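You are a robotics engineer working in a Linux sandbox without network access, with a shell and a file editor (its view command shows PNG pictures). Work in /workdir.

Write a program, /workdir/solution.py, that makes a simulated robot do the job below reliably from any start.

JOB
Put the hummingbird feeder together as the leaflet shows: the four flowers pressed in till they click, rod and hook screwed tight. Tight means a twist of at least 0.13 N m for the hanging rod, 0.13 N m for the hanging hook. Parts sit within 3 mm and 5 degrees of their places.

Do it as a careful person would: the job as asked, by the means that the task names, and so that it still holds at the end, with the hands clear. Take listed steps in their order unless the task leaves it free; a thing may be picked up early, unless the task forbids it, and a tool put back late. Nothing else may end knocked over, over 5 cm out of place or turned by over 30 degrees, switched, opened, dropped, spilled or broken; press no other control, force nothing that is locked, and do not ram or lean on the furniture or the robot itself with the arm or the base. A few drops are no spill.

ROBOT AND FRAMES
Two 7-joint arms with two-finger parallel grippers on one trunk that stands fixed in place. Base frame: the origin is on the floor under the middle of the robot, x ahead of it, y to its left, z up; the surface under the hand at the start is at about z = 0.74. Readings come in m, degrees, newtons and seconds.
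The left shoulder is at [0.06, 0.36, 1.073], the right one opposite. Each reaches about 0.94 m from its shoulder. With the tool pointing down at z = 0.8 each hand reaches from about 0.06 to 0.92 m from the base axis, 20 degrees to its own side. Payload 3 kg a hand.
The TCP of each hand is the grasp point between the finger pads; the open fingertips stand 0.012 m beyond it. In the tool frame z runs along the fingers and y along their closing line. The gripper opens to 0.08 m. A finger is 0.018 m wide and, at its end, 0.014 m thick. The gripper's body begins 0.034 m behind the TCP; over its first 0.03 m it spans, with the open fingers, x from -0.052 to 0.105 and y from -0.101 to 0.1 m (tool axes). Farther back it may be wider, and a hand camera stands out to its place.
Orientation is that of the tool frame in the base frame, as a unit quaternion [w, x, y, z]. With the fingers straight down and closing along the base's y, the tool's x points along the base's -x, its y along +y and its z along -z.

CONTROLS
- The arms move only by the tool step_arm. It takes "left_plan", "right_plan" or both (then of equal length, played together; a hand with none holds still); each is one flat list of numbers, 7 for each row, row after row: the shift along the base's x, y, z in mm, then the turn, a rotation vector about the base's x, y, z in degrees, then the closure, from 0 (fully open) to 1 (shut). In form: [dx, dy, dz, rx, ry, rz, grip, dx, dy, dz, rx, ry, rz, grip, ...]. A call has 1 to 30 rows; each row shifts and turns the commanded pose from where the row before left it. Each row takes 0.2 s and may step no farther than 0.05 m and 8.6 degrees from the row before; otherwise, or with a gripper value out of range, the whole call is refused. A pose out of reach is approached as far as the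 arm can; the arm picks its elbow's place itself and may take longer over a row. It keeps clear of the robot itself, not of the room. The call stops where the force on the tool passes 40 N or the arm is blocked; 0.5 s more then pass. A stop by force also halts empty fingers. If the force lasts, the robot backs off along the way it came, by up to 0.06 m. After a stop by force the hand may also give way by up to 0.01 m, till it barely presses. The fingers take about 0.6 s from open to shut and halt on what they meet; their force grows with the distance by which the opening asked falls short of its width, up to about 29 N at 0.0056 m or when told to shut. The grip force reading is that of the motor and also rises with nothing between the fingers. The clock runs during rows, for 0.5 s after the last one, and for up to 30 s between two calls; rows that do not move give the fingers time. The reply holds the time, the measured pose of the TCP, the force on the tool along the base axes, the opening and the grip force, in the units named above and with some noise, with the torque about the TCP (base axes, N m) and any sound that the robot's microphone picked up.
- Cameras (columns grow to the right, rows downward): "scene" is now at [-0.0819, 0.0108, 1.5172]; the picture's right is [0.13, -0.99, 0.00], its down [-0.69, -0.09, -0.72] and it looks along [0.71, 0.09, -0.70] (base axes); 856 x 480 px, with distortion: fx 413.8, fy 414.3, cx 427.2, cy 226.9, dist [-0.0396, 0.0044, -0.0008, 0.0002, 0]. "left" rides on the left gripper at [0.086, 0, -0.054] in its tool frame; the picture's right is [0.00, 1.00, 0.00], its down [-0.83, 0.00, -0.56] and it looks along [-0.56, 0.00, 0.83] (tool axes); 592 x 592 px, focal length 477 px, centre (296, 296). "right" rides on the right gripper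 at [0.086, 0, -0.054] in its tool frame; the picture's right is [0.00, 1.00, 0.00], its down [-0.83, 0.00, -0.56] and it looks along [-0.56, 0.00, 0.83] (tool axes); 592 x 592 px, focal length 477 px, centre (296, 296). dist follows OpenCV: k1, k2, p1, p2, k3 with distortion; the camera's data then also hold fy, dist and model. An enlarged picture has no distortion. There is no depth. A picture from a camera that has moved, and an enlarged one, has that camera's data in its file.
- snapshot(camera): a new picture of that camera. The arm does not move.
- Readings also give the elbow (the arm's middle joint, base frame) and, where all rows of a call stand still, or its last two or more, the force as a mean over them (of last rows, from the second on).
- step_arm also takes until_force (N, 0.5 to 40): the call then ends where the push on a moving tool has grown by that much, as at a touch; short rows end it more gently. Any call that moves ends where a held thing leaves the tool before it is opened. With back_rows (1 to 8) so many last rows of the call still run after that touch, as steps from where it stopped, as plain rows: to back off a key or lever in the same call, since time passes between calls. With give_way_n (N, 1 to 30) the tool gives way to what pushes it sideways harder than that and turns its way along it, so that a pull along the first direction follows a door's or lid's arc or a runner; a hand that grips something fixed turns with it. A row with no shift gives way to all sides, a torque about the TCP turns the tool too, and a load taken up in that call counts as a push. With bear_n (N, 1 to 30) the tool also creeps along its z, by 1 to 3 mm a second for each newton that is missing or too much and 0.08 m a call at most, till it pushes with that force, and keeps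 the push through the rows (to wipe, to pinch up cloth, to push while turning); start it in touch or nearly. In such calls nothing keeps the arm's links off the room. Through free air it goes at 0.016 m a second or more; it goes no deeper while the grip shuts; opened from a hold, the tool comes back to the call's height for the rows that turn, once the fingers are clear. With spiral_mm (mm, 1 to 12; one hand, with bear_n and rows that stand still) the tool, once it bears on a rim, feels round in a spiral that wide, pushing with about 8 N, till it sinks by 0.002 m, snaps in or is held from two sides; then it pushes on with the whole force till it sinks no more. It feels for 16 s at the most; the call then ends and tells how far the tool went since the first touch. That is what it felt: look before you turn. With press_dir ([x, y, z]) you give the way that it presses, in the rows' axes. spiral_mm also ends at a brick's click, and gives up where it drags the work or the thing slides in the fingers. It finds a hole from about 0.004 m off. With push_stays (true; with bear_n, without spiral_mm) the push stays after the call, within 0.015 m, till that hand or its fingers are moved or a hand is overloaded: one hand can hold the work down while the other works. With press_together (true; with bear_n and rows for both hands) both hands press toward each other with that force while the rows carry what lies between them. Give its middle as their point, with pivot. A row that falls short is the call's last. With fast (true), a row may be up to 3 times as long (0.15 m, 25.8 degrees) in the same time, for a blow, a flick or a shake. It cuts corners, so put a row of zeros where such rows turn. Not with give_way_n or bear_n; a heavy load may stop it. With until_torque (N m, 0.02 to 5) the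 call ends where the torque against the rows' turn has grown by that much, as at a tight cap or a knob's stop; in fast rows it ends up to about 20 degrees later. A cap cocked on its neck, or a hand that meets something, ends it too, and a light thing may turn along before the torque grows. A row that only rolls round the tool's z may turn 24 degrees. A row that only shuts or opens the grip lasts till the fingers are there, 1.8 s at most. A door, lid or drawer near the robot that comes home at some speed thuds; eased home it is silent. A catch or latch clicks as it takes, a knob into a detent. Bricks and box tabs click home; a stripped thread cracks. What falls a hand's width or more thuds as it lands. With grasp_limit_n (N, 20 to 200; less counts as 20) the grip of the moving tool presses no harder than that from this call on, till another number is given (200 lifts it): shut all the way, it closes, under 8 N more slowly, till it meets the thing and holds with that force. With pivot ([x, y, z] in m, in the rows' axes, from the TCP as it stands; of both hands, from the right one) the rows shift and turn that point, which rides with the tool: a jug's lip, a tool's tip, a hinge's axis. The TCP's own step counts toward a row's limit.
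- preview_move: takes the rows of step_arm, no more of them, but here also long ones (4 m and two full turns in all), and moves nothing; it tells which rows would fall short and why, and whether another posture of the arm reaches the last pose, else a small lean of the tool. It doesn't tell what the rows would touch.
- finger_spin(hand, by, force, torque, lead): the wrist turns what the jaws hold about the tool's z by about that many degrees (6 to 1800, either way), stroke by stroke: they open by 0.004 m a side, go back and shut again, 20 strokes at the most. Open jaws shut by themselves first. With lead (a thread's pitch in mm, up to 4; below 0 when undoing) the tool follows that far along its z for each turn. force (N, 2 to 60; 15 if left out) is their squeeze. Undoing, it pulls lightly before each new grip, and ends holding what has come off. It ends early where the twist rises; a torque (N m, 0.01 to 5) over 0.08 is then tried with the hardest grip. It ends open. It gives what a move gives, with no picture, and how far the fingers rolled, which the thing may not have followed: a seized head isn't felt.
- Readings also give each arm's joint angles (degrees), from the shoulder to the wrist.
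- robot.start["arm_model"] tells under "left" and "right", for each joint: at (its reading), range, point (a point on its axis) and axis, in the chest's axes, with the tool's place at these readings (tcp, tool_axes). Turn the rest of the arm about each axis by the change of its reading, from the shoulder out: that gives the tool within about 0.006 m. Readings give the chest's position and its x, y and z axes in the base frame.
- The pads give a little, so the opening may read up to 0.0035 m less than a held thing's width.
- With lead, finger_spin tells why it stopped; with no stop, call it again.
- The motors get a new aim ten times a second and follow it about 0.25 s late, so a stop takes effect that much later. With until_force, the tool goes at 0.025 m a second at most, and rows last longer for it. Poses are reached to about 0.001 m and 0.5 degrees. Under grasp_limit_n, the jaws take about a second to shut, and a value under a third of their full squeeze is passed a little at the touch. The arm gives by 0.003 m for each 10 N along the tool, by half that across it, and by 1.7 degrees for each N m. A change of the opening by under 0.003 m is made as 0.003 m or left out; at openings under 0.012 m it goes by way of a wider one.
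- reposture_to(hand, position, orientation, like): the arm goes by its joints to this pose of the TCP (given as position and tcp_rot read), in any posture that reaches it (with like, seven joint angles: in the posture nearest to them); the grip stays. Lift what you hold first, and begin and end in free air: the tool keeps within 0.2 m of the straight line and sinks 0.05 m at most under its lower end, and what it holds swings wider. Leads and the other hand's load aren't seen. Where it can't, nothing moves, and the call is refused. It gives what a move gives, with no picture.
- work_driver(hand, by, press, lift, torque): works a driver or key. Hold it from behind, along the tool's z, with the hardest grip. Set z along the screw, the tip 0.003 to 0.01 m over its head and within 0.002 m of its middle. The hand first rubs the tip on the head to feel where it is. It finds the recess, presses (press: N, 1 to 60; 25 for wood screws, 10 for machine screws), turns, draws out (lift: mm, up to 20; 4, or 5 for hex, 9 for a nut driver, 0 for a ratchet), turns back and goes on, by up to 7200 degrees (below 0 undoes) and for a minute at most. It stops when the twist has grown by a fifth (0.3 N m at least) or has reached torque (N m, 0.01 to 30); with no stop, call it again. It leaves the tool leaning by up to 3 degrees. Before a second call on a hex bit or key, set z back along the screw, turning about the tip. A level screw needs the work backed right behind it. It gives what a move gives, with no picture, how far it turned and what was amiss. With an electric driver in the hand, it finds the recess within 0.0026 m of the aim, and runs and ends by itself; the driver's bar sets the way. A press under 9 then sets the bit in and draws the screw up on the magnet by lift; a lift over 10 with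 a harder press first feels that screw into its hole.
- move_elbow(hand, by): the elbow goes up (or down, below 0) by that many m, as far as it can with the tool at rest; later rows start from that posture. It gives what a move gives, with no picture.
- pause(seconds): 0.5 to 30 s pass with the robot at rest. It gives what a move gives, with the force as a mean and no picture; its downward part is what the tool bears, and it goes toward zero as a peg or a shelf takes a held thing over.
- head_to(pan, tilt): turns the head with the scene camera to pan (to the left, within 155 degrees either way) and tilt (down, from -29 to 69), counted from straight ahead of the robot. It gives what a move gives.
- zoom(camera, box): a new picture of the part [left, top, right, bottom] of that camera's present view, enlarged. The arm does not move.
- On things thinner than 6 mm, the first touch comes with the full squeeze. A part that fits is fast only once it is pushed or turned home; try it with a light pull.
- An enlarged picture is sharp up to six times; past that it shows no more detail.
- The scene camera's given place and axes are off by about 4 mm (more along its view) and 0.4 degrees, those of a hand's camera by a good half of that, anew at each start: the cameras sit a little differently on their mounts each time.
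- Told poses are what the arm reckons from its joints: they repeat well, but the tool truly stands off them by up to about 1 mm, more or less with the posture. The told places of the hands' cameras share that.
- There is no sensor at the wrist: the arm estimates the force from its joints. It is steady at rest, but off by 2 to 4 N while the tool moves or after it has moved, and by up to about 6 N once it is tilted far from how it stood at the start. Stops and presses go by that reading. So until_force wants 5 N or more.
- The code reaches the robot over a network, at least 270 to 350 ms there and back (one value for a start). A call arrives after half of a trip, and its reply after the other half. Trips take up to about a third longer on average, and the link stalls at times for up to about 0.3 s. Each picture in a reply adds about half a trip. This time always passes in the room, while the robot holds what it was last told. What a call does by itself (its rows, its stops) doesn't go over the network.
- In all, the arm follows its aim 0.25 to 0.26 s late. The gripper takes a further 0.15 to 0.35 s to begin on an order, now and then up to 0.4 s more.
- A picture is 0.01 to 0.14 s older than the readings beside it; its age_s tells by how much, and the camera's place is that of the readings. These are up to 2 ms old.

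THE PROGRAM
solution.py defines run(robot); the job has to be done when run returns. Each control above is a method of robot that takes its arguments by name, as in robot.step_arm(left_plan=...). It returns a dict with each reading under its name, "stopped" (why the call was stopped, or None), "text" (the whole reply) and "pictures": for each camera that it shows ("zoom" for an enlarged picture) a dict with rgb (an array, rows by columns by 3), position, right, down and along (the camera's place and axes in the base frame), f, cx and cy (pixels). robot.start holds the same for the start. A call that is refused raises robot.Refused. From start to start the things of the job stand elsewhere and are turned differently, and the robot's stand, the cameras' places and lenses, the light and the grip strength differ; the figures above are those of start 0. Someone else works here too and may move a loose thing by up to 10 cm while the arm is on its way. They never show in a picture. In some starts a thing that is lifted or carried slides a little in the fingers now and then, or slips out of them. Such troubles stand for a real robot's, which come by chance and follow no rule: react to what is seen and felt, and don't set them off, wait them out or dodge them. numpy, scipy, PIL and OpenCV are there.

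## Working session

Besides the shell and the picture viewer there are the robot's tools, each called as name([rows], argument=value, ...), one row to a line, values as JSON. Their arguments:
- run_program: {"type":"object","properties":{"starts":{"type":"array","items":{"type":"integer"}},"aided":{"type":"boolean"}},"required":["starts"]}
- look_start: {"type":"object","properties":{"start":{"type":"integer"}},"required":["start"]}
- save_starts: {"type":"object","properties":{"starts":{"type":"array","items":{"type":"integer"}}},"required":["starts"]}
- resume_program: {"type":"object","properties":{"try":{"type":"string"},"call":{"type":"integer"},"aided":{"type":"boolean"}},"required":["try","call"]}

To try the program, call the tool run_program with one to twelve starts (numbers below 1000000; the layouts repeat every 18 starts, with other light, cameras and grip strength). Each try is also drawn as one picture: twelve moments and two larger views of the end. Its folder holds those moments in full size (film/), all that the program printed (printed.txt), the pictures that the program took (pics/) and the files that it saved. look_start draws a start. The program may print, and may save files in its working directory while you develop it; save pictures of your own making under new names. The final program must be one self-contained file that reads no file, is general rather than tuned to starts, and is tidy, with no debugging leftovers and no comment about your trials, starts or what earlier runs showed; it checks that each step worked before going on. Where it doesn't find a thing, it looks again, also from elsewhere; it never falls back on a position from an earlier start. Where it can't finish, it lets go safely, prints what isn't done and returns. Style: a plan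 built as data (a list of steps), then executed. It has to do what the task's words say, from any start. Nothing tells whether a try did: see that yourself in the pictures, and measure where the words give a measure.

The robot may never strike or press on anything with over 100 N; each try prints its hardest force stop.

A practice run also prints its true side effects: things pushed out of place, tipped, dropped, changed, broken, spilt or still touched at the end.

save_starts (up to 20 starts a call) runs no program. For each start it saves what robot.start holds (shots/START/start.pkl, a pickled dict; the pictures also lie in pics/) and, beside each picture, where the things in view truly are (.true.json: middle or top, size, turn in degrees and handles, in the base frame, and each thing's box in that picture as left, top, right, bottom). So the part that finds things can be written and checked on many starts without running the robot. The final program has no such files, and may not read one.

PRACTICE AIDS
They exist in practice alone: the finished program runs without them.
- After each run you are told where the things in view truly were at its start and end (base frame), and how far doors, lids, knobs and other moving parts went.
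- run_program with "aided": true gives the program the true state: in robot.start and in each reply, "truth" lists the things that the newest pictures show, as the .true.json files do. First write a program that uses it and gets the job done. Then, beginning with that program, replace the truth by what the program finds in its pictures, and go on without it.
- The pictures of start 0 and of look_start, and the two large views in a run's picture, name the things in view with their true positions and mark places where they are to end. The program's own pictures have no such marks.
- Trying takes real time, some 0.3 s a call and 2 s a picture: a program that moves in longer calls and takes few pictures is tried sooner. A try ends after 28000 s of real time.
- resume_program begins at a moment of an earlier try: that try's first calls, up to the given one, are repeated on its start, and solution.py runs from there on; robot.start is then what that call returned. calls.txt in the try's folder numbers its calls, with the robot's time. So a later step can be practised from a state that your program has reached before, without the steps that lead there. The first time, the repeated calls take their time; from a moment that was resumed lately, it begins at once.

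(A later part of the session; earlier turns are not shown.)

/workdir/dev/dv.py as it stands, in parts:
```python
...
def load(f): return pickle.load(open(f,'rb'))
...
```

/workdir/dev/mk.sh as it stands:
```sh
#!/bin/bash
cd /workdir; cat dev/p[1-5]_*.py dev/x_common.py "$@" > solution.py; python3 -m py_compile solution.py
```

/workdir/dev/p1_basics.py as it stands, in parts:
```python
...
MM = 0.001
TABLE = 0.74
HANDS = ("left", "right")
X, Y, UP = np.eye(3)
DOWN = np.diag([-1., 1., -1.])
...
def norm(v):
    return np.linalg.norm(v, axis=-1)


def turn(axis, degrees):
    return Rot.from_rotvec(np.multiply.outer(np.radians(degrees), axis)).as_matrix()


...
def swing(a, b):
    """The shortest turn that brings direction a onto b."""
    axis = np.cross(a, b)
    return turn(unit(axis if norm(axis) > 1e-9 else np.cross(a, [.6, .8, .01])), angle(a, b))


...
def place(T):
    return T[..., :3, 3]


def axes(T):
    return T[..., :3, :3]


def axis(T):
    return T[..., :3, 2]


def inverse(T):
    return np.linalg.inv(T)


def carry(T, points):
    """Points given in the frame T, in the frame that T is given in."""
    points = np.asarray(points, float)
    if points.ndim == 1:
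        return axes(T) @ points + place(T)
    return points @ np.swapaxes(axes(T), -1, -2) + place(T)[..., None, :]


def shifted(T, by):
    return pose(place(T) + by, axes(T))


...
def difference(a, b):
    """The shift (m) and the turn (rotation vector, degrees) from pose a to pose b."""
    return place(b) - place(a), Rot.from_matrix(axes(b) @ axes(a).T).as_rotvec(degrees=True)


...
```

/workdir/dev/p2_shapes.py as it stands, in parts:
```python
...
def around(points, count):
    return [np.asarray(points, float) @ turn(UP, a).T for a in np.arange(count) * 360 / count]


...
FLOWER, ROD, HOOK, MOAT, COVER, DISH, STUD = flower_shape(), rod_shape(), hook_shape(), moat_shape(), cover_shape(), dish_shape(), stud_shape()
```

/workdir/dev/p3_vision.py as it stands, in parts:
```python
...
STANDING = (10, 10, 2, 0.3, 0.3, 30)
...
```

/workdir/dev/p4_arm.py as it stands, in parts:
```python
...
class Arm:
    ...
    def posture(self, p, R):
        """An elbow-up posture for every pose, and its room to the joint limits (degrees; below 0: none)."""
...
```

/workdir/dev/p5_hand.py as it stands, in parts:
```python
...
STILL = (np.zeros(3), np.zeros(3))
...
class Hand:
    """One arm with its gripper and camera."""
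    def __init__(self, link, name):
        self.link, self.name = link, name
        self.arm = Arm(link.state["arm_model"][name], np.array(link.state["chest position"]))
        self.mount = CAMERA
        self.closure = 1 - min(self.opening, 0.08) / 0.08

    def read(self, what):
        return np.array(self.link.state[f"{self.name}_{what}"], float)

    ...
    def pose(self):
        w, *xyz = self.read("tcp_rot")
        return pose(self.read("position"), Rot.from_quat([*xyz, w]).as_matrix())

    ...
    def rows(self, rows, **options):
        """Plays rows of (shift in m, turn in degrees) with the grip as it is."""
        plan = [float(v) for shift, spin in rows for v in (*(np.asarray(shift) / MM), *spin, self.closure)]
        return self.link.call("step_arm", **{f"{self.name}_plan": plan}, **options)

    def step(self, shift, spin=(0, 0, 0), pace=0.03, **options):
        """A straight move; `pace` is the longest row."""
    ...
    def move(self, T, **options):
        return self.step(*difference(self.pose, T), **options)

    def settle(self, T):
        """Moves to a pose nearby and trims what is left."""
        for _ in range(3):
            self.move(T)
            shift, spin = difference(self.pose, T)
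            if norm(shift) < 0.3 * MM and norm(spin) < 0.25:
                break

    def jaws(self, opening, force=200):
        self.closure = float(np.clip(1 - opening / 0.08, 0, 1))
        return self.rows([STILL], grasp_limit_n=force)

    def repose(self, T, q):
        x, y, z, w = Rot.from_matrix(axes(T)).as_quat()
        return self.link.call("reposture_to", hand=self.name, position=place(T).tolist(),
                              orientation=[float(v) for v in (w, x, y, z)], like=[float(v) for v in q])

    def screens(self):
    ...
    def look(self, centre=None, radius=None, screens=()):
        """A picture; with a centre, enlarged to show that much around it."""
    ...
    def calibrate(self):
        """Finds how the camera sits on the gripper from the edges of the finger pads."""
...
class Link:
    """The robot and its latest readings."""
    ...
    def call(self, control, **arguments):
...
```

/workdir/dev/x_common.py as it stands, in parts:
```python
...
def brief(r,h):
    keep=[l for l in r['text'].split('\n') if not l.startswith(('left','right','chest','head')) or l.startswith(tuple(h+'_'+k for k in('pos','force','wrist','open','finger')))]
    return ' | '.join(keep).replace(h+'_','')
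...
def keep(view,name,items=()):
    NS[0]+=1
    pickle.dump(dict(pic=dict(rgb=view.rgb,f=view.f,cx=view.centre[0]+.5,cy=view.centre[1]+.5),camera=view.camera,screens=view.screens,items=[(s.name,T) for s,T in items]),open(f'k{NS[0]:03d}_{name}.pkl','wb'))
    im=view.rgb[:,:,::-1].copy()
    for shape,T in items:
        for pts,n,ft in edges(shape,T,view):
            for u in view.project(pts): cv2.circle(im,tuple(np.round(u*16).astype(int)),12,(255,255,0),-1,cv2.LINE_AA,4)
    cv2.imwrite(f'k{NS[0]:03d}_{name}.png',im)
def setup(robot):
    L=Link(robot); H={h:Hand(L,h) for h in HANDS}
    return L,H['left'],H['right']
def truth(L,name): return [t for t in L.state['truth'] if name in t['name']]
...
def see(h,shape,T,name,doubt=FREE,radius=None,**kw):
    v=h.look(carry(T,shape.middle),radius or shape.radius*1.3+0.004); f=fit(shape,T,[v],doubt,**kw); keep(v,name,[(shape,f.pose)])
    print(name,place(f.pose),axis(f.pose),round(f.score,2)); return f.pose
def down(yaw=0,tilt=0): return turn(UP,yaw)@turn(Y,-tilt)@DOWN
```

```bash
cd /workdir; cat runs/007_start1/printed.txt | cut -c1-330 | head -80; ls runs/007_start1 runs/007_start1/film; cat runs/007_start1/calls.txt | cut -c1-160 | head -30
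```

```text
1.0 0.9735449735449735
dish [0.7871 0.1162 0.7402] [ 0.0009 -0.      1.    ] 1.0
stud [0.787  0.1161 0.7403] [ 0.     -0.0001  1.    ] 0.62
err (array([ 0.0001,  0.0005, -0.0003]), array([-0.1136,  0.0149, -0.0681]))
err (array([-0.0003, -0.0002, -0.0005]), array([-0.1136,  0.015 , -0.1816]))
clock: 18.2 | position: [0.7874, 0.1164, 0.7877] | force: [-1.6, 1.2, -1.2] | wrist_torque: [-0.25, 0.26, -0.18] | opening: 0.013 | finger_force: 43.2
clock: 19.9 | position: [0.7869, 0.1162, 0.8274] | force: [-0.5, -0.1, -1.3] | wrist_torque: [-0.23, 0.27, -0.08] | opening: 0.0 | finger_force: 33.4 | stopped in row 4 (left hand): the held thing left the tool; the commanded pose is now the measured one
clock: 21.4 | position: [0.7869, 0.1162, 0.8272] | force: [-0.4, -0.1, -1.2] | wrist_torque: [-0.22, 0.27, -0.08] | opening: 0.0 | finger_force: 34.0
clock: 28.5 | position: [0.5703, 0.1402, 0.7834] | force: [-0.8, 0.6, -1.1] | wrist_torque: [-0.11, -0.01, 0.0] | opening: 0.0 | finger_force: 33.1
dish2 [0.5703 0.1403 0.74  ] [ 0.     -0.0002  1.    ] 0.04
stud2 [0.5703 0.1403 0.74  ] [ 0. -0.  1.] 0.0
cover [0.6556 0.3342 0.7401] [-0.0008  0.0009  1.    ] 0.95
cover [0.6558 0.3338 0.7401] [-0.0011  0.0015  1.    ] 0.9
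{'name': 'feeder cover', 'centre': [0.655, 0.334, 0.752], 'size': [0.192, 0.192, 0.024], 'yaw': -101.0, 'tilt': 0, 'foot_top_z': [0.74, 0.764]}
err (array([ 0.0001, -0.0002,  0.    ]), array([ 0.2292, -0.3438,  0.    ]))
clock: 48.0 | position: [0.6556, 0.3333, 0.7666] | force: [-0.6, 1.0, -0.5] | wrist_torque: [-0.22, 0.23, 0.01] | opening: 0.0288 | finger_force: 43.0
clock: 51.4 | position: [0.6559, 0.3335, 0.8513] | force: [0.6, -0.4, -1.5] | wrist_torque: [-0.04, 0.21, -0.1] | opening: 0.0288 | finger_force: 43.0
held [0.6561 0.3335 0.8248] [-0.0039  0.0018  1.    ] 0.81
[[ 0.197  -0.9803  0.0119 -0.0004]
 [-0.9804 -0.197   0.0038 -0.    ]
 [-0.0014 -0.0125 -0.9999  0.0265]
 [ 0.      0.      0.      1.    ]]
clock: 64.2 | position: [0.5699, 0.1406, 0.7875] | force: [-0.7, 0.1, -1.2] | wrist_torque: [-0.1, 0.18, 0.11] | opening: 0.0288 | finger_force: 42.7
cover at [0.57   0.1406 0.761 ]
clock: 66.3 | position: [0.5698, 0.1407, 0.779] | force: [-0.2, -0.5, -3.5] | wrist_torque: [-0.11, 0.19, 0.08] | opening: 0.0288 | finger_force: 43.0
cover at [0.5699 0.1407 0.7525]
placed [0.5684 0.1403 0.7416] [-0.0054 -0.0213  0.9998] 0.48
flower [ 0.6382 -0.1202  0.741 ] [-0.0116  0.0016  0.9999] 1.0
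err (array([ 0.0004,  0.0003, -0.0005]), array([0., 0., 0.]))
err (array([ 0.0003, -0.0055, -0.0034]), array([0.2292, 0.3438, 0.    ])) [-7.   9.1 29.2]
clock: 89.9 | position: [0.6361, -0.1218, 0.7545] | force: [-0.1, -0.5, 0.9] | wrist_torque: [0.26, 0.09, -0.1] | opening: 0.027 | finger_force: 43.0
heldf [ 0.6382 -0.1218  0.8398] [-0.003  -0.0079  1.    ] 0.73
[[-0.9407  0.3391  0.011  -0.0026]
 [ 0.3392  0.9406  0.0141 -0.0002]
 [-0.0056  0.017  -0.9998  0.0146]
 [ 0.      0.      0.      1.    ]]
cover_r [0.5679 0.1403 0.7403] [-0.0029 -0.0156  0.9999] 0.74
tip 0.0026 clock: 102.8 | position: [0.5555, 0.0895, 0.7666] | force: [-0.4, -1.4, 0.9] | wrist_torque: [0.2, 0.16, -0.04] | opening: 0.027 | finger_force: 43.8
tip 0.0016 clock: 104.3 | position: [0.5555, 0.0896, 0.7656] | force: [-0.3, -1.1, 0.7] | wrist_torque: [0.14, 0.07, -0.09] | opening: 0.027 | finger_force: 42.9
tip 0.0005 clock: 106.0 | position: [0.5554, 0.0893, 0.7645] | force: [-0.3, -0.9, 0.2] | wrist_torque: [-0.03, 0.05, -0.01] | opening: 0.027 | finger_force: 42.4
tip -0.0004 clock: 107.5 | position: [0.5554, 0.0893, 0.7636] | force: [-0.3, -0.9, 0.4] | wrist_torque: [0.02, 0.08, 0.12] | opening: 0.027 | finger_force: 43.1
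tip -0.0013 clock: 109.0 | position: [0.5554, 0.0895, 0.7627] | force: [0.2, -0.5, 0.6] | wrist_torque: [-0.09, 0.02, 0.14] | opening: 0.027 | finger_force: 42.6
tip -0.0022 clock: 110.5 | position: [0.5555, 0.0892, 0.7618] | force: [0.0, 0.1, 0.6] | wrist_torque: [-0.04, -0.02, -0.08] | opening: 0.027 | finger_force: 43.0
tip -0.0024 clock: 112.0 | position: [0.5556, 0.0894, 0.7616] | force: [-0.1, 0.3, 2.6] | wrist_torque: [0.0, -0.02, 0.03] | opening: 0.027 | finger_force: 42.8
tip -0.0024 clock: 113.5 | position: [0.5557, 0.0895, 0.7616] | force: [-1.0, -0.6, 5.1] | wrist_torque: [0.04, -0.03, 0.0] | opening: 0.027 | finger_force: 42.7
tip -0.0025 clock: 115.0 | position: [0.5559, 0.0897, 0.7615] | force: [-1.7, -1.1, 7.1] | wrist_torque: [-0.02, -0.02, 0.03] | opening: 0.027 | finger_force: 43.4
tip -0.0025 clock: 116.5 | position: [0.5559, 0.0897, 0.7615] | force: [-1.6, -1.2, 7.1] | wrist_torque: [-0.02, -0.01, 0.03] | opening: 0.027 | finger_force: 43.8
tip -0.0025 clock: 118.0 | position: [0.5559, 0.0897, 0.7615] | force: [-2.2, -0.4, 8.8] | wrist_torque: [-0.01, 0.03, -0.02] | opening: 0.027 | finger_force: 43.2
tip -0.0025 clock: 119.5 | position: [0.556, 0.0897, 0.7615] | force: [-2.8, -1.1, 10.8] | wrist_torque: [0.0, 0.04, 0.0] | opening: 0.027 | finger_force: 43.7
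tip -0.0026 clock: 120.9 | position: [0.5563, 0.0898, 0.7614] | force: [-3.2, -1.7, 12.8] | wrist_torque: [0.14, 0.1, -0.05] | opening: 0.027 | finger_force: 43.1
tip -0.0026 clock: 122.5 | position: [0.5563, 0.0898, 0.7614] | force: [-2.2, -1.9, 14.3] | wrist_torque: [0.14, 0.09, -0.03] | opening: 0.027 | finger_force: 42.7
tip -0.0026 clock: 124.0 | position: [0.5563, 0.0898, 0.7614] | force: [-2.9, -2.6, 16.2] | wrist_torque: [0.14, 0.11, -0.03] | opening: 0.027 | finger_force: 42.8
tip -0.0026 clock: 125.7 | position: [0.5563, 0.0898, 0.7614] | force: [-3.7, -3.4, 18.4] | wrist_torque: [0.13, 0.11, -0.05] | opening: 0.027 | finger_force: 43.5
tip -0.0026 clock: 127.2 | position: [0.5563, 0.0898, 0.7614] | force: [-4.5, -4.1, 20.4] | wrist_torque: [0.11, 0.14, -0.03] | opening: 0.027 | finger_force: 42.9
tip -0.0026 clock: 128.7 | position: [0.5566, 0.0902, 0.7614] | force: [-4.4, -3.4, 21.8] | wrist_torque: [0.16, 0.06, 0.0] | opening: 0.027 | finger_force: 43.1
tip -0.0028 clock: 130.2 | position: [0.5569, 0.0906, 0.7612] | force: [-5.4, -4.2, 23.7] | wrist_torque: [0.17, 0.05, -0.08] | opening: 0.027 | finger_force: 42.6
tip -0.0028 clock: 131.7 | position: [0.5569, 0.0906, 0.7612] | force: [-4.9, -5.1, 25.7] | wrist_torque: [0.16, 0.05, -0.06] | opening: 0.027 | finger_force: 43.5
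tip -0.0028 clock: 133.2 | position: [0.5569, 0.0906, 0.7612] | force: [-5.7, -5.7, 27.6] | wrist_torque: [0.15, 0.06, -0.07] | opening: 0.027 | finger_force: 43.2
tip -0.0028 clock: 134.7 | position: [0.557, 0.0907, 0.7612] | force: [-6.4, -6.5, 29.6] | wrist_torque: [0.14, 0.08, -0.07] | opening: 0.027 | finger_force: 43.2
tip -0.0028 clock: 136.2 | position: [0.557, 0.0907, 0.7612] | force: [-6.7, -5.0, 31.1] | wrist_torque: [0.12, 0.09, -0.1] | opening: 0.027 | finger_force: 43.3
seated [0.5587 0.0903 0.743 ] [-0.0106 -0.0004  0.9999] 0.99
cover_r [0.5689 0.1414 0.7407] [-0.0051 -0.0109  0.9999] 0.91
[ 0.0521 -0.0005  0.0029]
runs/007_start1:
calls.txt
film
film.png
k001_dish.pkl
k001_dish.png
k002_stud.pkl
k002_stud.png
k003_carry.pkl
k003_carry.png
k004_dish2.pkl
k004_dish2.png
k005_stud2.pkl
k005_stud2.png
k006_cover.pkl
k006_cover.png
k007_cover.pkl
k007_cover.png
k008_held.pkl
k008_held.png
k009_above.pkl
k009_above.png
k010_placed.pkl
k010_placed.png
k011_flower.pkl
k011_flower.png
k012_heldf.pkl
k012_heldf.png
k013_cover_r.pkl
k013_cover_r.png
k014_port.pkl
k014_port.png
k015_pressed.pkl
k015_pressed.png
k016_seated.pkl
k016_seated.png
k017_cover_r.pkl
k017_cover_r.png
pics
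printed.txt
solution.py

runs/007_start1/film:
00_0s.png
01_14s.png
02_27s.png
03_40s.png
04_51s.png
05_64s.png
06_78s.png
07_90s.png
08_101s.png
09_118s.png
10_133s.png
11_145s.png
1 0.2 s snapshot
2 0.9 s snapshot
3 4.0 s step_arm
4 7.6 s step_arm
5 8.0 s zoom
6 8.6 s zoom
7 10.4 s step_arm
8 12.2 s step_arm
9 13.7 s step_arm
10 15.2 s step_arm
11 16.7 s step_arm
12 18.2 s step_arm
13 19.9 s step_arm
14 21.4 s pause
15 24.4 s step_arm
16 24.8 s snapshot
17 26.7 s step_arm
18 28.5 s step_arm
19 30.2 s step_arm
20 32.1 s step_arm
21 32.5 s zoom
22 33.1 s zoom
23 36.2 s step_arm
24 36.6 s zoom
25 38.7 s step_arm
26 39.1 s zoom
27 39.8 s snapshot
28 41.5 s pause
29 43.0 s step_arm
30 44.4 s step_arm
```

View /workdir/start0/pics/000_scene.png

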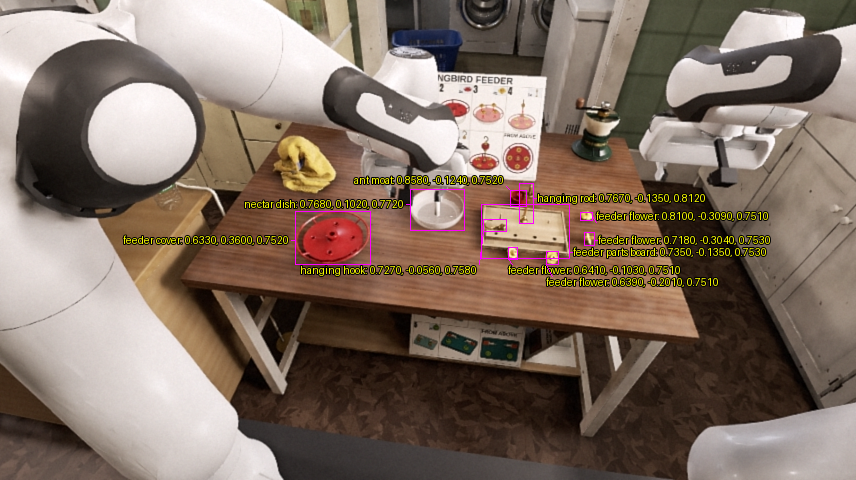

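```bash
cd /workdir; ls shots/7 shots/7/pics; python3 - <<'E'
import json
for s in (7,1,0):
    d=json.load(open(f'shots/{s}/pics/000_scene.true.json'))
    print(s)
    for t in (d if isinstance(d,list) else d.get('things',d)):
        print('  ',t)
E
```

```text
shots/7:
pics
start.pkl

shots/7/pics:
000_left.json
000_left.png
000_left.true.json
000_right.json
000_right.png
000_right.true.json
000_scene.json
000_scene.png
000_scene.true.json
7
   {'name': 'nectar dish', 'centre': [0.778, 0.176, 0.772], 'size': [0.148, 0.148, 0.064], 'yaw': -106.0, 'tilt': 0, 'foot_top_z': [0.74, 0.804], 'box': [383, 188, 434, 227]}
   {'name': 'feeder cover', 'centre': [0.647, 0.431, 0.752], 'size': [0.192, 0.192, 0.024], 'yaw': 160.0, 'tilt': 0, 'foot_top_z': [0.74, 0.764], 'box': [275, 209, 345, 257]}
   {'name': 'ant moat', 'centre': [0.861, -0.125, 0.752], 'size': [0.05, 0.05, 0.025], 'yaw': -158.0, 'tilt': 0, 'foot_top_z': [0.74, 0.765], 'box': [504, 193, 521, 208]}
   {'name': 'feeder flower', 'centre': [0.763, 0.042, 0.751], 'size': [0.029, 0.029, 0.023], 'yaw': -81.0, 'tilt': 0, 'foot_top_z': [0.74, 0.763], 'box': [449, 213, 460, 221]}
   {'name': 'feeder flower', 'centre': [0.64, -0.04, 0.751], 'size': [0.029, 0.029, 0.023], 'yaw': -123.0, 'tilt': 0, 'foot_top_z': [0.74, 0.763], 'box': [475, 247, 488, 256]}
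   {'name': 'feeder flower', 'centre': [0.835, -0.194, 0.751], 'size': [0.029, 0.029, 0.023], 'yaw': -91.0, 'tilt': 0, 'foot_top_z': [0.74, 0.763], 'box': [530, 204, 540, 212]}
   {'name': 'feeder flower', 'centre': [0.732, -0.21, 0.751], 'size': [0.029, 0.029, 0.023], 'yaw': 61.0, 'tilt': 0, 'foot_top_z': [0.74, 0.763], 'box': [539, 229, 549, 237]}
   {'name': 'hanging rod', 'centre': [0.767, -0.085, 0.812], 'size': [0.022, 0.022, 0.129], 'yaw': -90.0, 'tilt': 0, 'foot_top_z': [0.748, 0.877], 'box': [495, 185, 506, 224]}
   {'name': 'hanging hook', 'centre': [0.64, -0.173, 0.754], 'size': [0.035, 0.022, 0.06], 'yaw': 114.0, 'tilt': 84, 'foot_top_z': [0.739, 0.769], 'box': [523, 247, 541, 267]}
1
   {'name': 'nectar dish', 'centre': [0.787, 0.116, 0.772], 'size': [0.148, 0.148, 0.064], 'yaw': -88.0, 'tilt': 0, 'foot_top_z': [0.74, 0.804], 'box': [406, 186, 459, 225]}
   {'name': 'feeder cover', 'centre': [0.655, 0.334, 0.752], 'size': [0.192, 0.192, 0.024], 'yaw': -101.0, 'tilt': 0, 'foot_top_z': [0.74, 0.764], 'box': [310, 209, 382, 259]}
   {'name': 'ant moat', 'centre': [0.767, -0.073, 0.76], 'size': [0.05, 0.05, 0.025], 'yaw': -90.0, 'tilt': 0, 'foot_top_z': [0.748, 0.773], 'box': [490, 208, 509, 224]}
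   {'name': 'feeder flower', 'centre': [0.678, 0.029, 0.753], 'size': [0.029, 0.029, 0.023], 'yaw': 14.0, 'tilt': 122, 'foot_top_z': [0.732, 0.774], 'box': [456, 232, 465, 243]}
   {'name': 'feeder flower', 'centre': [0.638, -0.12, 0.751], 'size': [0.029, 0.029, 0.023], 'yaw': 171.0, 'tilt': 0, 'foot_top_z': [0.74, 0.763], 'box': [511, 248, 523, 258]}
   {'name': 'feeder flower', 'centre': [0.827, -0.26, 0.751], 'size': [0.029, 0.029, 0.023], 'yaw': 171.0, 'tilt': 0, 'foot_top_z': [0.74, 0.763], 'box': [559, 205, 571, 213]}
   {'name': 'feeder flower', 'centre': [0.641, -0.163, 0.751], 'size': [0.029, 0.029, 0.023], 'yaw': -82.0, 'tilt': 42, 'foot_top_z': [0.728, 0.773], 'box': [528, 249, 539, 259]}
   {'name': 'hanging rod', 'centre': [0.767, -0.135, 0.812], 'size': [0.022, 0.022, 0.129], 'yaw': -90.0, 'tilt': 0, 'foot_top_z': [0.748, 0.877], 'box': [517, 184, 531, 224]}
   {'name': 'hanging hook', 'centre': [0.671, -0.219, 0.778], 'size': [0.035, 0.022, 0.06], 'yaw': -43.0, 'tilt': 0, 'foot_top_z': [0.748, 0.808], 'box': [551, 231, 564, 251]}
   {'name': 'feeder parts board', 'centre': [0.735, -0.135, 0.753], 'size': [0.22, 0.16, 0.026], 'yaw': -90.0, 'tilt': 0, 'foot_top_z': [0.74, 0.766], 'box': [479, 205, 566, 257]}
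0
   {'name': 'nectar dish', 'centre': [0.768, 0.102, 0.772], 'size': [0.148, 0.148, 0.064], 'yaw': -135.0, 'tilt': 0, 'foot_top_z': [0.74, 0.804], 'box': [410, 189, 464, 230]}
   {'name': 'feeder cover', 'centre': [0.633, 0.36, 0.752], 'size': [0.192, 0.192, 0.024], 'yaw': -82.0, 'tilt': 0, 'foot_top_z': [0.74, 0.764], 'box': [295, 211, 370, 264]}
   {'name': 'ant moat', 'centre': [0.858, -0.124, 0.752], 'size': [0.05, 0.05, 0.025], 'yaw': -72.0, 'tilt': 0, 'foot_top_z': [0.74, 0.765], 'box': [510, 190, 526, 206]}
   {'name': 'feeder flower', 'centre': [0.641, -0.103, 0.751], 'size': [0.029, 0.029, 0.023], 'yaw': -128.0, 'tilt': 42, 'foot_top_z': [0.731, 0.77], 'box': [508, 247, 517, 259]}
   {'name': 'feeder flower', 'centre': [0.718, -0.304, 0.753], 'size': [0.029, 0.029, 0.023], 'yaw': 149.0, 'tilt': 122, 'foot_top_z': [0.729, 0.776], 'box': [584, 232, 594, 245]}
   {'name': 'feeder flower', 'centre': [0.639, -0.201, 0.751], 'size': [0.029, 0.029, 0.023], 'yaw': -6.0, 'tilt': 42, 'foot_top_z': [0.73, 0.771], 'box': [546, 251, 558, 264]}
   {'name': 'feeder flower', 'centre': [0.81, -0.309, 0.751], 'size': [0.029, 0.029, 0.023], 'yaw': 44.0, 'tilt': 180, 'foot_top_z': [0.74, 0.763], 'box': [580, 212, 592, 220]}
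   {'name': 'hanging rod', 'centre': [0.767, -0.135, 0.812], 'size': [0.022, 0.022, 0.129], 'yaw': -90.0, 'tilt': 0, 'foot_top_z': [0.748, 0.877], 'box': [519, 183, 533, 223]}
   {'name': 'hanging hook', 'centre': [0.727, -0.056, 0.758], 'size': [0.035, 0.022, 0.06], 'yaw': 161.0, 'tilt': 91, 'foot_top_z': [0.743, 0.773], 'box': [483, 219, 506, 231]}
   {'name': 'feeder parts board', 'centre': [0.735, -0.135, 0.753], 'size': [0.22, 0.16, 0.026], 'yaw': -90.0, 'tilt': 0, 'foot_top_z': [0.74, 0.766], 'box': [481, 204, 569, 258]}
```

```bash
cd /workdir; python3 - <<'E'
import re
s=open('dev/p5_hand.py').read()
s=s.replace('''        self.closure = 1 - min(self.opening, 0.08) / 0.08
''','''        self.aim = self.pose
        self.closure = 1 - min(self.opening, 0.08) / 0.08
''')
s=s.replace('''        return self.link.call("step_arm", **{f"{self.name}_plan": plan}, **options)
''','''        reply = self.link.call("step_arm", **{f"{self.name}_plan": plan}, **options)
        for shift, spin in rows:
            self.aim = pose(place(self.aim) + shift, Rot.from_rotvec(spin, degrees=True).as_matrix() @ axes(self.aim))
        if reply["stopped"] or "bear_n" in options or "give_way_n" in options:
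            self.aim = self.pose
        return reply
''')
s=s.replace("return self.step(*difference(self.pose, T), **options)","return self.step(*difference(self.aim, T), **options)")
a=s.index("    def settle"); b=s.index("    def jaws")
s=s[:a]+'''    def settle(self, T):
        """Moves to a pose in free air and trims what is left."""
        self.move(T)
        shift, spin = difference(self.pose, T)
        if 0.3 * MM < norm(shift) < 1.5 * MM:
            self.step(shift)

'''+s[b:]
s=s.replace('''        return self.link.call("reposture_to", hand=self.name, position=place(T).tolist(),
                              orientation=[float(v) for v in (w, x, y, z)], like=[float(v) for v in q])
''','''        reply = self.link.call("reposture_to", hand=self.name, position=place(T).tolist(),
                               orientation=[float(v) for v in (w, x, y, z)], like=[float(v) for v in q])
        self.aim = self.pose
        return reply
''')
open('dev/p5_hand.py','w').write(s)
E
cat >> dev/x_common.py <<'E'
def save(L,l,r,name,**kw):
    pickle.dump(dict(model=L.state['arm_model'],mounts=(l.mount,r.mount),aims=(l.aim,r.aim),closures=(l.closure,r.closure),**kw),open(name+'.pkl','wb'))
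    print('SAVED',name,'clock',L.state['clock'])
def restore(robot,f):
    S=pickle.load(open(f,'rb')); L=Link(robot); L.state['arm_model']=S['model']; L.call('pause',seconds=.5)
    l,r=[Hand(L,h) for h in HANDS]; l.mount,r.mount=S['mounts']; l.closure,r.closure=S['closures']; l.aim,r.aim=S['aims']
    return L,l,r,S
def tr(L,name):
    L.call('snapshot',camera='scene'); L.call('pause',seconds=.5); return truth(L,name)
def P(tag,rep,h): print(tag,brief(rep,h.name))
E
cat > dev/x2.py <<'E'
def run(robot):
    L,l,r=setup(robot)
    T0={n:truth(L,n) for n in('dish','cover','flower','rod','moat','hook')}
    print(l.calibrate(),r.calibrate())
    r.move(pose([.45,-.42,1.0],DOWN))
    t=T0['dish'][0]
    for _ in range(4):
        D=pose(t['centre'][:2]+[TABLE])
        l.jaws(0.04); l.move(pose(place(D)+[0,0,.13],down(-15)))
        D=see(l,DISH,D,'dish',STANDING)
        t=tr(L,'dish')[0]
        if norm(place(D)[:2]-t['centre'][:2])>.003: continue
        G=pose(place(D)+[0,0,.047],down(-15)); l.move(shifted(G,UP*.025)); l.move(G,until_force=8)
        P('grip',l.jaws(0),l)
        rep=l.step(UP*.02); P('lift',rep,l)
        if l.opening>.005: break
        l.jaws(.04); l.step(UP*.08); t=tr(L,'dish')[0]
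    W=np.array([.58,.12,TABLE]); l.move(pose(W+[0,0,.067],down(-15)))
    l.step(-UP*.014); P('down',l.step(-UP*.012,until_force=6),l); l.jaws(0.06); l.step(UP*.07)
    D=see(l,DISH,pose(W),'dish2',STANDING); S=see(l,STUD,pose(place(D)),'stud2',(5,5,.3,.1,.1,.1),radius=0.05)
    t=T0['cover'][0]
    for _ in range(4):
        C=pose(t['centre'][:2]+[TABLE],turn(UP,t['yaw']))
        l.move(pose(place(C)+[0,0,.12],DOWN)); C=see(l,COVER,C,'cover',STANDING)
        G=pose(place(C)+[0,0,.0265],DOWN); l.move(shifted(G,UP*.02)); C=see(l,COVER,C,'cover',STANDING)
        t=tr(L,'cover')[0]
        if norm(place(C)[:2]-t['centre'][:2])>.003: continue
        G=pose(place(C)+[0,0,.0265],DOWN); l.move(G,until_force=8)
        P('grip',l.jaws(0),l); g=inverse(l.pose)@C
        P('lift',l.step(UP*.085),l)
        if l.opening>.01: break
        l.jaws(.06); t=tr(L,'cover')[0]
    g=inverse(l.pose)@see(l,COVER,l.pose@g,'held',(3,3,3,3,3,3))
    E=pose(place(D)+[0,0,.072],axes(C)); l.settle(E@inverse(g)); keep(l.look(),'above')
    P('on',l.step(-UP*.055,until_force=6,pace=.004),l); print('cover at',place(l.pose@g))
    P('on',l.step(-UP*.008,until_force=20,pace=.002),l); print('cover at',place(l.pose@g))
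    C=l.pose@g; l.jaws(0.06); l.step(UP*.07); C=see(l,COVER,C,'placed'); print(tr(L,'cover'))
    l.move(pose([.45,.45,1.0],DOWN))
    save(L,l,r,'A',C=C,D=D,T0=T0)
    for _ in range(4):
        t=[t for t in tr(L,'flower') if t['tilt']==0 and t['centre'][0]>.8][0]; F=pose(t['centre'][:2]+[TABLE],turn(UP,20))
        r.jaws(0.03); r.move(pose(place(F)+[0,0,.2],down(15))); r.move(pose(place(F)+[0,0,.06],down(15))); F=see(r,FLOWER,F,'flower',(5,5,1,1,1,30))
        if min(norm(place(F)[:2]-t['centre'][:2]) for t in tr(L,'flower'))>.003: continue
        G=pose([*place(F)[:2],TABLE+.027],down(15)); r.move(G,until_force=6); P('grip',r.jaws(0),r); g=inverse(r.pose)@F
        P('lift',r.step(UP*.16),r)
        if r.opening>.01: break
    g=inverse(r.pose)@see(r,FLOWER,r.pose@g,'heldf',(2,2,2,5,5,10)); print(g)
    ports=carry(C,around((.052,0,.01),4)); port=ports[np.argmin(ports[:,1])]
    r.move(pose(port+[0,0,.15],down(15))); r.move(pose(port+[0,0,.05],down(15))); C=see(r,COVER,C,'cover_r',(5,5,2,.3,.3,3)); ports=carry(C,around((.052,0,.01),4)); port=ports[np.argmin(ports[:,1])]
    E=pose(port+UP*.004,swing(axis(r.pose@g),UP)@axes(r.pose@g)); r.settle(E@inverse(g)); keep(r.look(port,.03),'port',[(COVER,C),(FLOWER,r.pose@g)])
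    save(L,l,r,'B',C=C,D=D,T0=T0,g=g,port=port)
    for i in range(28):
        rep=r.step(-UP*.0015)
        print('tip',(place(r.pose@g)-port)[2].round(4),brief(rep,'right'))
        if r.read('force')[2]>34 or 'click' in rep['text']: break
    keep(r.look(port,.03),'pressed',[(COVER,C),(FLOWER,r.pose@g)])
    F=r.pose@g; r.aim=r.aim; r.move(r.pose); r.jaws(0.04); r.step(UP*.04); F=see(r,FLOWER,F,'seated'); C=see(r,COVER,C,'cover_r',(5,5,2,.3,.3,3)); print(place(inverse(C)@F)); r.step(UP*.1)
    print(tr(L,'flower'))
    save(L,l,r,'C',C=C,D=D,T0=T0)
E
dev/mk.sh dev/x2.py
```

```text
(no output)
```

run_program(starts=[1], aided=true)

```text
start 1: the program ran to its end; ended at 247 s after 168 calls; force stops 0; side effects: none; picture: runs/008_start1/film.png
truly, at the start (base frame, m): nectar dish middle [0.787, 0.116, 0.772], turned -88.0 degrees; feeder cover middle [0.655, 0.334, 0.752], turned -101.0 degrees; ant moat middle [0.767, -0.073, 0.76], turned -90.0 degrees; feeder flower middle [0.678, 0.029, 0.753], turned 14.0 degrees; feeder flower middle [0.638, -0.12, 0.751], turned 171.0 degrees; feeder flower middle [0.827, -0.26, 0.751], turned 171.0 degrees; feeder flower middle [0.641, -0.163, 0.751], turned -82.0 degrees; hanging rod middle [0.767, -0.135, 0.812], turned -90.0 degrees; hanging hook middle [0.671, -0.219, 0.778], turned -43.0 degrees; feeder parts board middle [0.735, -0.135, 0.753], turned -90.0 degrees
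truly, at the end (base frame, m): nectar dish middle [0.866, 0.121, 0.772], turned -87.0 degrees; feeder cover middle [0.655, 0.334, 0.752], turned -101.0 degrees; ant moat middle [0.767, -0.073, 0.76], turned -90.0 degrees; feeder flower middle [0.678, 0.029, 0.753], turned 14.0 degrees; feeder flower middle [0.638, -0.12, 0.751], turned 171.0 degrees; feeder flower middle [0.534, 0.069, 0.751], turned 172.0 degrees; feeder flower middle [0.641, -0.163, 0.751], turned -82.0 degrees; hanging rod middle [0.767, -0.135, 0.812], turned -90.0 degrees; hanging hook middle [0.671, -0.219, 0.778], turned -43.0 degrees; feeder parts board middle [0.735, -0.135, 0.753], turned -90.0 degrees
sition: [0.5342, 0.0684, 0.7789] | force: [0.9, -0.1, 0.6] | wrist_torque: [0.09, 0.07, 0.01] | opening: 0.0143 | finger_force: 42.6
tip -0.0251 clock: 222.2 | position: [0.5341, 0.0682, 0.7769] | force: [0.8, 0.5, 0.6] | wrist_torque: [-0.06, 0.07, -0.03] | opening: 0.0143 | finger_force: 43.1
tip -0.0261 clock: 223.8 | position: [0.5343, 0.0682, 0.7759] | force: [1.0, 0.4, 0.8] | wrist_torque: [-0.23, 0.13, 0.06] | opening: 0.0143 | finger_force: 42.8
tip -0.0275 clock: 225.3 | position: [0.5345, 0.0681, 0.7745] | force: [0.9, 0.3, 0.8] | wrist_torque: [-0.14, 0.12, -0.05] | opening: 0.0143 | finger_force: 42.7
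tip -0.0289 clock: 226.8 | position: [0.5342, 0.0682, 0.7731] | force: [1.3, 0.1, 0.3] | wrist_torque: [0.02, 0.14, 0.06] | opening: 0.0143 | finger_force: 43.2
tip -0.0308 clock: 228.3 | position: [0.5344, 0.0681, 0.7712] | force: [1.3, 0.2, 0.5] | wrist_torque: [-0.08, 0.27, -0.01] | opening: 0.0143 | finger_force: 42.9
tip -0.032 clock: 229.8 | position: [0.5344, 0.068, 0.77] | force: [1.2, -0.1, 0.7] | wrist_torque: [0.06, 0.11, 0.1] | opening: 0.0143 | finger_force: 42.8
tip -0.034 clock: 231.3 | position: [0.5345, 0.0683, 0.768] | force: [0.6, -0.1, 1.3] | wrist_torque: [-0.04, 0.17, 0.25] | opening: 0.0143 | finger_force: 43.3
tip -0.035 clock: 232.8 | position: [0.5343, 0.0683, 0.767] | force: [0.3, -0.4, 1.3] | wrist_torque: [0.05, -0.04, 0.05] | opening: 0.0143 | finger_force: 42.6
tip -0.035 clock: 234.3 | position: [0.5345, 0.0685, 0.767] | force: [-0.5, -0.9, 4.9] | wrist_torque: [0.01, 0.0, 0.04] | opening: 0.0143 | finger_force: 43.1
tip -0.035 clock: 235.8 | position: [0.5346, 0.0685, 0.767] | force: [-1.5, -0.3, 6.8] | wrist_torque: [0.02, 0.01, 0.04] | opening: 0.0143 | finger_force: 42.8
seated [0.5344 0.0686 0.7415] [-0.0092  0.0026  1.    ] 0.99
cover_r [0.5447 0.1198 0.7672] [-0.0195 -0.033   0.9993] 0.01
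[ 0.0531 -0.0011 -0.0238]
[{'name': 'feeder flower', 'centre': [0.678, 0.029, 0.753], 'size': [0.029, 0.029, 0.023], 'yaw': 14.0, 'tilt': 122, 'foot_top_z': [0.732, 0.774]}, {'name': 'feeder flower', 'centre': [0.638, -0.12, 0.751], 'size': [0.029, 0.029, 0.023], 'yaw': 171.0, 'tilt': 0, 'foot_top_z': [0.74, 0.763]}, {'name': 'feeder flower', 'centre': [0.534, 0.069, 0.751], 'size': [0.029, 0.029, 0.023], 'yaw': 172.0, 'tilt': 0, 'foot_top_z': [0.74, 0.763]}, {'name': 'feeder flower', 'centre': [0.641, -0.163, 0.751], 'size': [0.029, 0.029, 0.023], 'yaw': -82.0, 'tilt': 42, 'foot_top_z': [0.728, 0.773]}]
SAVED C clock 246.7
```

```bash
cd /workdir; cut -c1-260 runs/008_start1/printed.txt | head -60
```

```text
1.0 0.9735449735449735
dish [0.788  0.1164 0.7401] [ 0. -0.  1.] 0.03
dish [0.8653 0.1204 0.7396] [-0.0002  0.001   1.    ] 0.8
grip clock: 21.7 | position: [0.8275, 0.1191, 0.8026] | force: [0.4, 0.6, -2.3] | wrist_torque: [-0.31, 0.15, 0.11] | opening: 0.0 | finger_force: 33.5
lift clock: 23.1 | position: [0.8276, 0.1193, 0.8234] | force: [-0.3, -1.1, -1.3] | wrist_torque: [-0.05, 0.12, 0.0] | opening: 0.0 | finger_force: 33.5
dish [0.8659 0.1208 0.7403] [-0.0018  0.0013  1.    ] 0.76
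grip clock: 39.5 | position: [0.8282, 0.12, 0.8039] | force: [-2.2, 0.6, -1.0] | wrist_torque: [-0.24, 0.02, -0.19] | opening: 0.0 | finger_force: 33.3
lift clock: 41.0 | position: [0.8277, 0.12, 0.824] | force: [-1.8, 0.8, -1.6] | wrist_torque: [-0.2, 0.12, -0.13] | opening: 0.0 | finger_force: 32.8
dish [0.8661 0.1208 0.7404] [-0.0019  0.001   1.    ] 0.77
grip clock: 57.4 | position: [0.8284, 0.1203, 0.8043] | force: [-0.5, -0.6, -1.3] | wrist_torque: [0.07, 0.12, -0.07] | opening: 0.0 | finger_force: 33.1
lift clock: 58.9 | position: [0.828, 0.1194, 0.8242] | force: [-0.7, -1.1, -0.1] | wrist_torque: [0.02, 0.31, -0.12] | opening: 0.0 | finger_force: 33.4
down clock: 71.0 | position: [0.5427, 0.1186, 0.798] | force: [-0.1, -0.3, -1.8] | wrist_torque: [0.06, 0.09, -0.02] | opening: 0.04 | finger_force: 0.0
dish2 [0.58   0.1204 0.7396] [0.0001 0.0001 1.    ] 0.03
stud2 [0.58   0.1204 0.7396] [-0. -0.  1.] 0.0
cover [0.6557 0.3339 0.7402] [-0.0007  0.0011  1.    ] 0.97
cover [0.656  0.3339 0.7403] [-0.0012  0.001   1.    ] 0.95
grip clock: 87.6 | position: [0.6186, 0.3327, 0.7841] | force: [-1.2, 0.6, -1.2] | wrist_torque: [-0.23, 0.13, 0.0] | opening: 0.0 | finger_force: 33.3
lift clock: 89.5 | position: [0.6186, 0.3332, 0.8692] | force: [-2.5, -1.8, -1.6] | wrist_torque: [-0.04, 0.02, -0.1] | opening: 0.0 | finger_force: 33.4
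cover [0.6556 0.3338 0.7402] [-0.0008  0.0012  1.    ] 0.97
cover [0.6561 0.334  0.7403] [-0.0012  0.0009  1.    ] 0.95
grip clock: 103.9 | position: [0.6188, 0.333, 0.7837] | force: [-0.1, -1.5, -0.4] | wrist_torque: [0.05, 0.18, 0.02] | opening: 0.0 | finger_force: 33.4
lift clock: 105.8 | position: [0.6184, 0.3327, 0.8687] | force: [-1.6, 0.3, -0.9] | wrist_torque: [-0.07, 0.1, -0.04] | opening: 0.0 | finger_force: 33.5
cover [0.6556 0.3338 0.7404] [-0.0009  0.0011  1.    ] 0.97
cover [0.6556 0.3339 0.7403] [-0.0012  0.0008  1.    ] 0.94
grip clock: 120.2 | position: [0.6182, 0.3327, 0.7838] | force: [0.3, 0.7, -2.0] | wrist_torque: [-0.21, 0.3, 0.06] | opening: 0.0 | finger_force: 33.1
lift clock: 122.2 | position: [0.6182, 0.333, 0.8683] | force: [-0.9, -0.8, -2.0] | wrist_torque: [-0.02, 0.13, -0.13] | opening: 0.0 | finger_force: 32.4
cover [0.6558 0.3336 0.7402] [-0.001   0.0012  1.    ] 0.97
cover [0.6558 0.334  0.7404] [-0.0016  0.0006  1.    ] 0.94
grip clock: 137.1 | position: [0.6186, 0.3326, 0.7835] | force: [0.1, 0.2, -2.0] | wrist_torque: [-0.09, 0.29, 0.12] | opening: 0.0 | finger_force: 33.3
lift clock: 139.0 | position: [0.6187, 0.3326, 0.8684] | force: [0.6, 0.7, -2.3] | wrist_torque: [-0.27, 0.41, -0.13] | opening: 0.0 | finger_force: 33.2
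held [0.6556 0.334  0.8248] [-0.0109  0.0044  0.9999] 0.03
on clock: 151.1 | position: [0.5067, 0.1175, 0.8178] | force: [-0.1, -0.6, -1.2] | wrist_torque: [-0.06, 0.31, -0.21] | opening: 0.0601 | finger_force: 0.1
cover at [0.5433 0.1186 0.7742]
on clock: 153.2 | position: [0.5065, 0.1174, 0.8099] | force: [-0.5, -1.4, -1.4] | wrist_torque: [-0.11, 0.07, 0.13] | opening: 0.0601 | finger_force: 0.0
cover at [0.5431 0.1185 0.7663]
placed [0.5447 0.1194 0.7671] [-0.0195 -0.0329  0.9993] 0.01
[{'name': 'feeder cover', 'centre': [0.655, 0.334, 0.752], 'size': [0.192, 0.192, 0.024], 'yaw': -101.0, 'tilt': 0, 'foot_top_z': [0.74, 0.764]}]
SAVED A clock 162.6
flower [ 0.8271 -0.2601  0.7407] [-0.0099  0.0024  0.9999] 0.99
grip clock: 179.5 | position: [0.8262, -0.2601, 0.767] | force: [0.6, 0.1, 2.2] | wrist_torque: [0.1, 0.14, -0.05] | opening: 0.0143 | finger_force: 43.3
lift clock: 181.9 | position: [0.8261, -0.2601, 0.9274] | force: [0.7, -0.2, 3.1] | wrist_torque: [-0.07, 0.02, -0.01] | opening: 0.0143 | finger_force: 42.8
heldf [ 0.827  -0.26    0.9008] [0.0042 0.0041 1.    ] 0.68
[[-0.9935  0.1136 -0.0072 -0.0008]
 [ 0.1136  0.9935  0.0026 -0.0001]
 [ 0.0074  0.0018 -1.      0.0266]
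 [ 0.      0.      0.      1.    ]]
cover_r [0.5454 0.1195 0.7672] [-0.0196 -0.033   0.9993] 0.0
SAVED B clock 192.7
tip 0.0025 clock: 194.9 | position: [0.534, 0.068, 0.8045] | force: [0.8, -0.7, 1.6] | wrist_torque: [-0.02, 0.06, -0.01] | opening: 0.0143 | finger_force: 42.9
tip 0.0012 clock: 196.5 | position: [0.5339, 0.0681, 0.8032] | force: [0.4, -0.4, 1.3] | wrist_torque: [-0.17, 0.01, 0.03] | opening: 0.0143 | finger_force: 43.0
tip -0.0012 clock: 198.0 | position: [0.5339, 0.0682, 0.8008] | force: [0.6, -0.3, 1.4] | wrist_torque: [0.16, 0.13, 0.07] | opening: 0.0143 | finger_force: 43.1
tip -0.0021 clock: 199.6 | position: [0.5343, 0.0681, 0.7999] | force: [1.1, -0.1, 1.7] | wrist_torque: [-0.09, 0.27, 0.09] | opening: 0.0143 | finger_force: 42.9
tip -0.0037 clock: 201.1 | position: [0.5341, 0.0678, 0.7983] | force: [1.2, 0.1, 1.7] | wrist_torque: [-0.05, 0.24, -0.06] | opening: 0.0143 | finger_force: 43.0
tip -0.0048 clock: 202.6 | position: [0.5341, 0.068, 0.7972] | force: [1.1, 0.1, 1.9] | wrist_torque: [-0.08, 0.19, -0.05] | opening: 0.0143 | finger_force: 43.4
tip -0.0068 clock: 204.2 | position: [0.5341, 0.0682, 0.7952] | force: [0.9, 0.3, 1.6] | wrist_torque: [0.02, 0.0, 0.01] | opening: 0.0143 | finger_force: 42.9
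tip -0.0081 clock: 205.7 | position: [0.534, 0.068, 0.7939] | force: [0.9, 0.4, 1.7] | wrist_torque: [0.05, 0.08, -0.03] | opening: 0.0143 | finger_force: 43.2
tip -0.0092 clock: 207.2 | position: [0.5341, 0.0681, 0.7928] | force: [0.5, 0.3, 2.6] | wrist_torque: [0.14, 0.07, 0.02] | opening: 0.0143 | finger_force: 42.8
tip -0.0116 clock: 208.7 | position: [0.5341, 0.0683, 0.7904] | force: [0.5, 0.4, 1.9] | wrist_torque: [0.02, -0.01, 0.01] | opening: 0.0143 | finger_force: 43.1
tip -0.0125 clock: 210.2 | position: [0.5341, 0.0684, 0.7895] | force: [0.7, 0.3, 2.1] | wrist_torque: [0.08, 0.02, -0.02] | opening: 0.0143 | finger_force: 43.1
tip -0.0145 clock: 211.7 | position: [0.5342, 0.0682, 0.7875] | force: [1.0, 0.8, 1.0] | wrist_torque: [-0.09, 0.01, -0.02] | opening: 0.0143 | finger_force: 42.4
```

View /workdir/runs/008_start1/film.png

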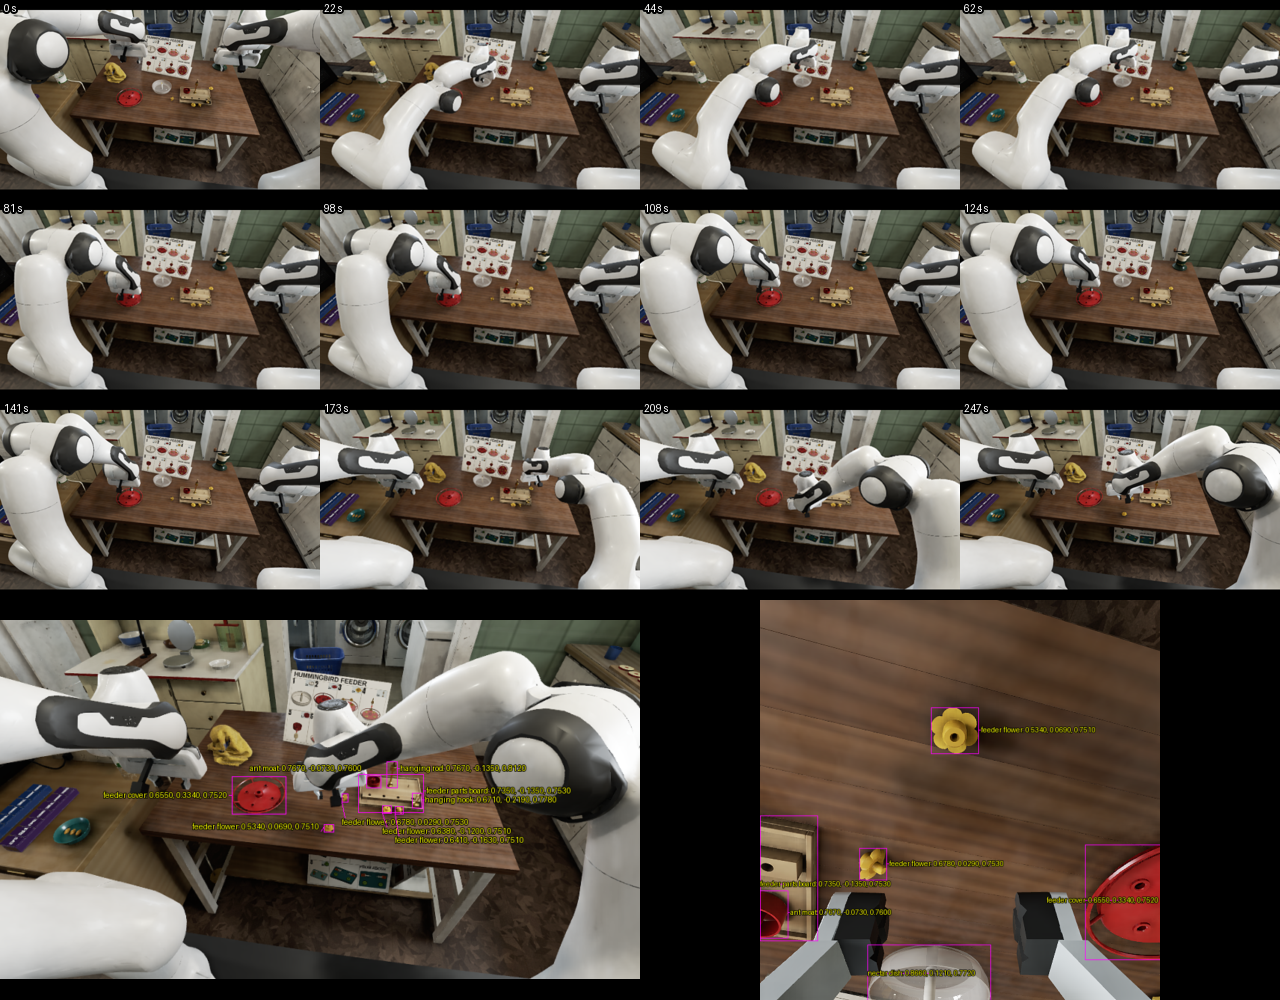

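```bash
cd /workdir; python3 - <<'E'
s=open('dev/p5_hand.py').read()
s=s.replace('''        if reply["stopped"] or "bear_n" in options or "give_way_n" in options:
''','''        shift, spin = difference(self.pose, self.aim)
        astray = rows[-1] is STILL and (norm(shift) > (3 + 0.6 * norm(self.read("force"))) * MM or norm(spin) > 3)
        if astray: print("ASTRAY", shift, spin, reply["text"][-300:])
        if reply["stopped"] or astray or "bear_n" in options or "give_way_n" in options:
''')
open('dev/p5_hand.py','w').write(s)
s=open('dev/x2.py').read()
s=s.replace('''        l.jaws(0.04); l.move(pose(place(D)+[0,0,.13],down(-15)))
''','''        for tilt in (0,10,20,30,40):
            R=down(-15,tilt); G=pose(place(D)+[0,0,.047],R)
            if l.arm.posture(place(G)+[[.02,0,0],[0,0,.06]],[R,R])[1].min()>5: break
        print('tilt',tilt)
        l.jaws(0.04); l.move(shifted(G,-axis(G)*.085))
''').replace('''G=pose(place(D)+[0,0,.047],down(-15)); l.move(shifted(G,UP*.025))''','''G=pose(place(D)+[0,0,.047],R); l.move(shifted(G,-axis(G)*.025))''')
s=s.replace("l.move(pose(W+[0,0,.067],down(-15)))","l.move(pose(W+[0,0,.067],R))")
s=s.replace("l.jaws(0.06); l.step(UP*.07)\n    D=see","l.jaws(0.06); l.step(UP*.07); l.move(pose(place(l.pose),down(-15)))\n    D=see")
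open('dev/x2.py','w').write(s)
E
dev/mk.sh dev/x2.py
```

```text
(no output)
```

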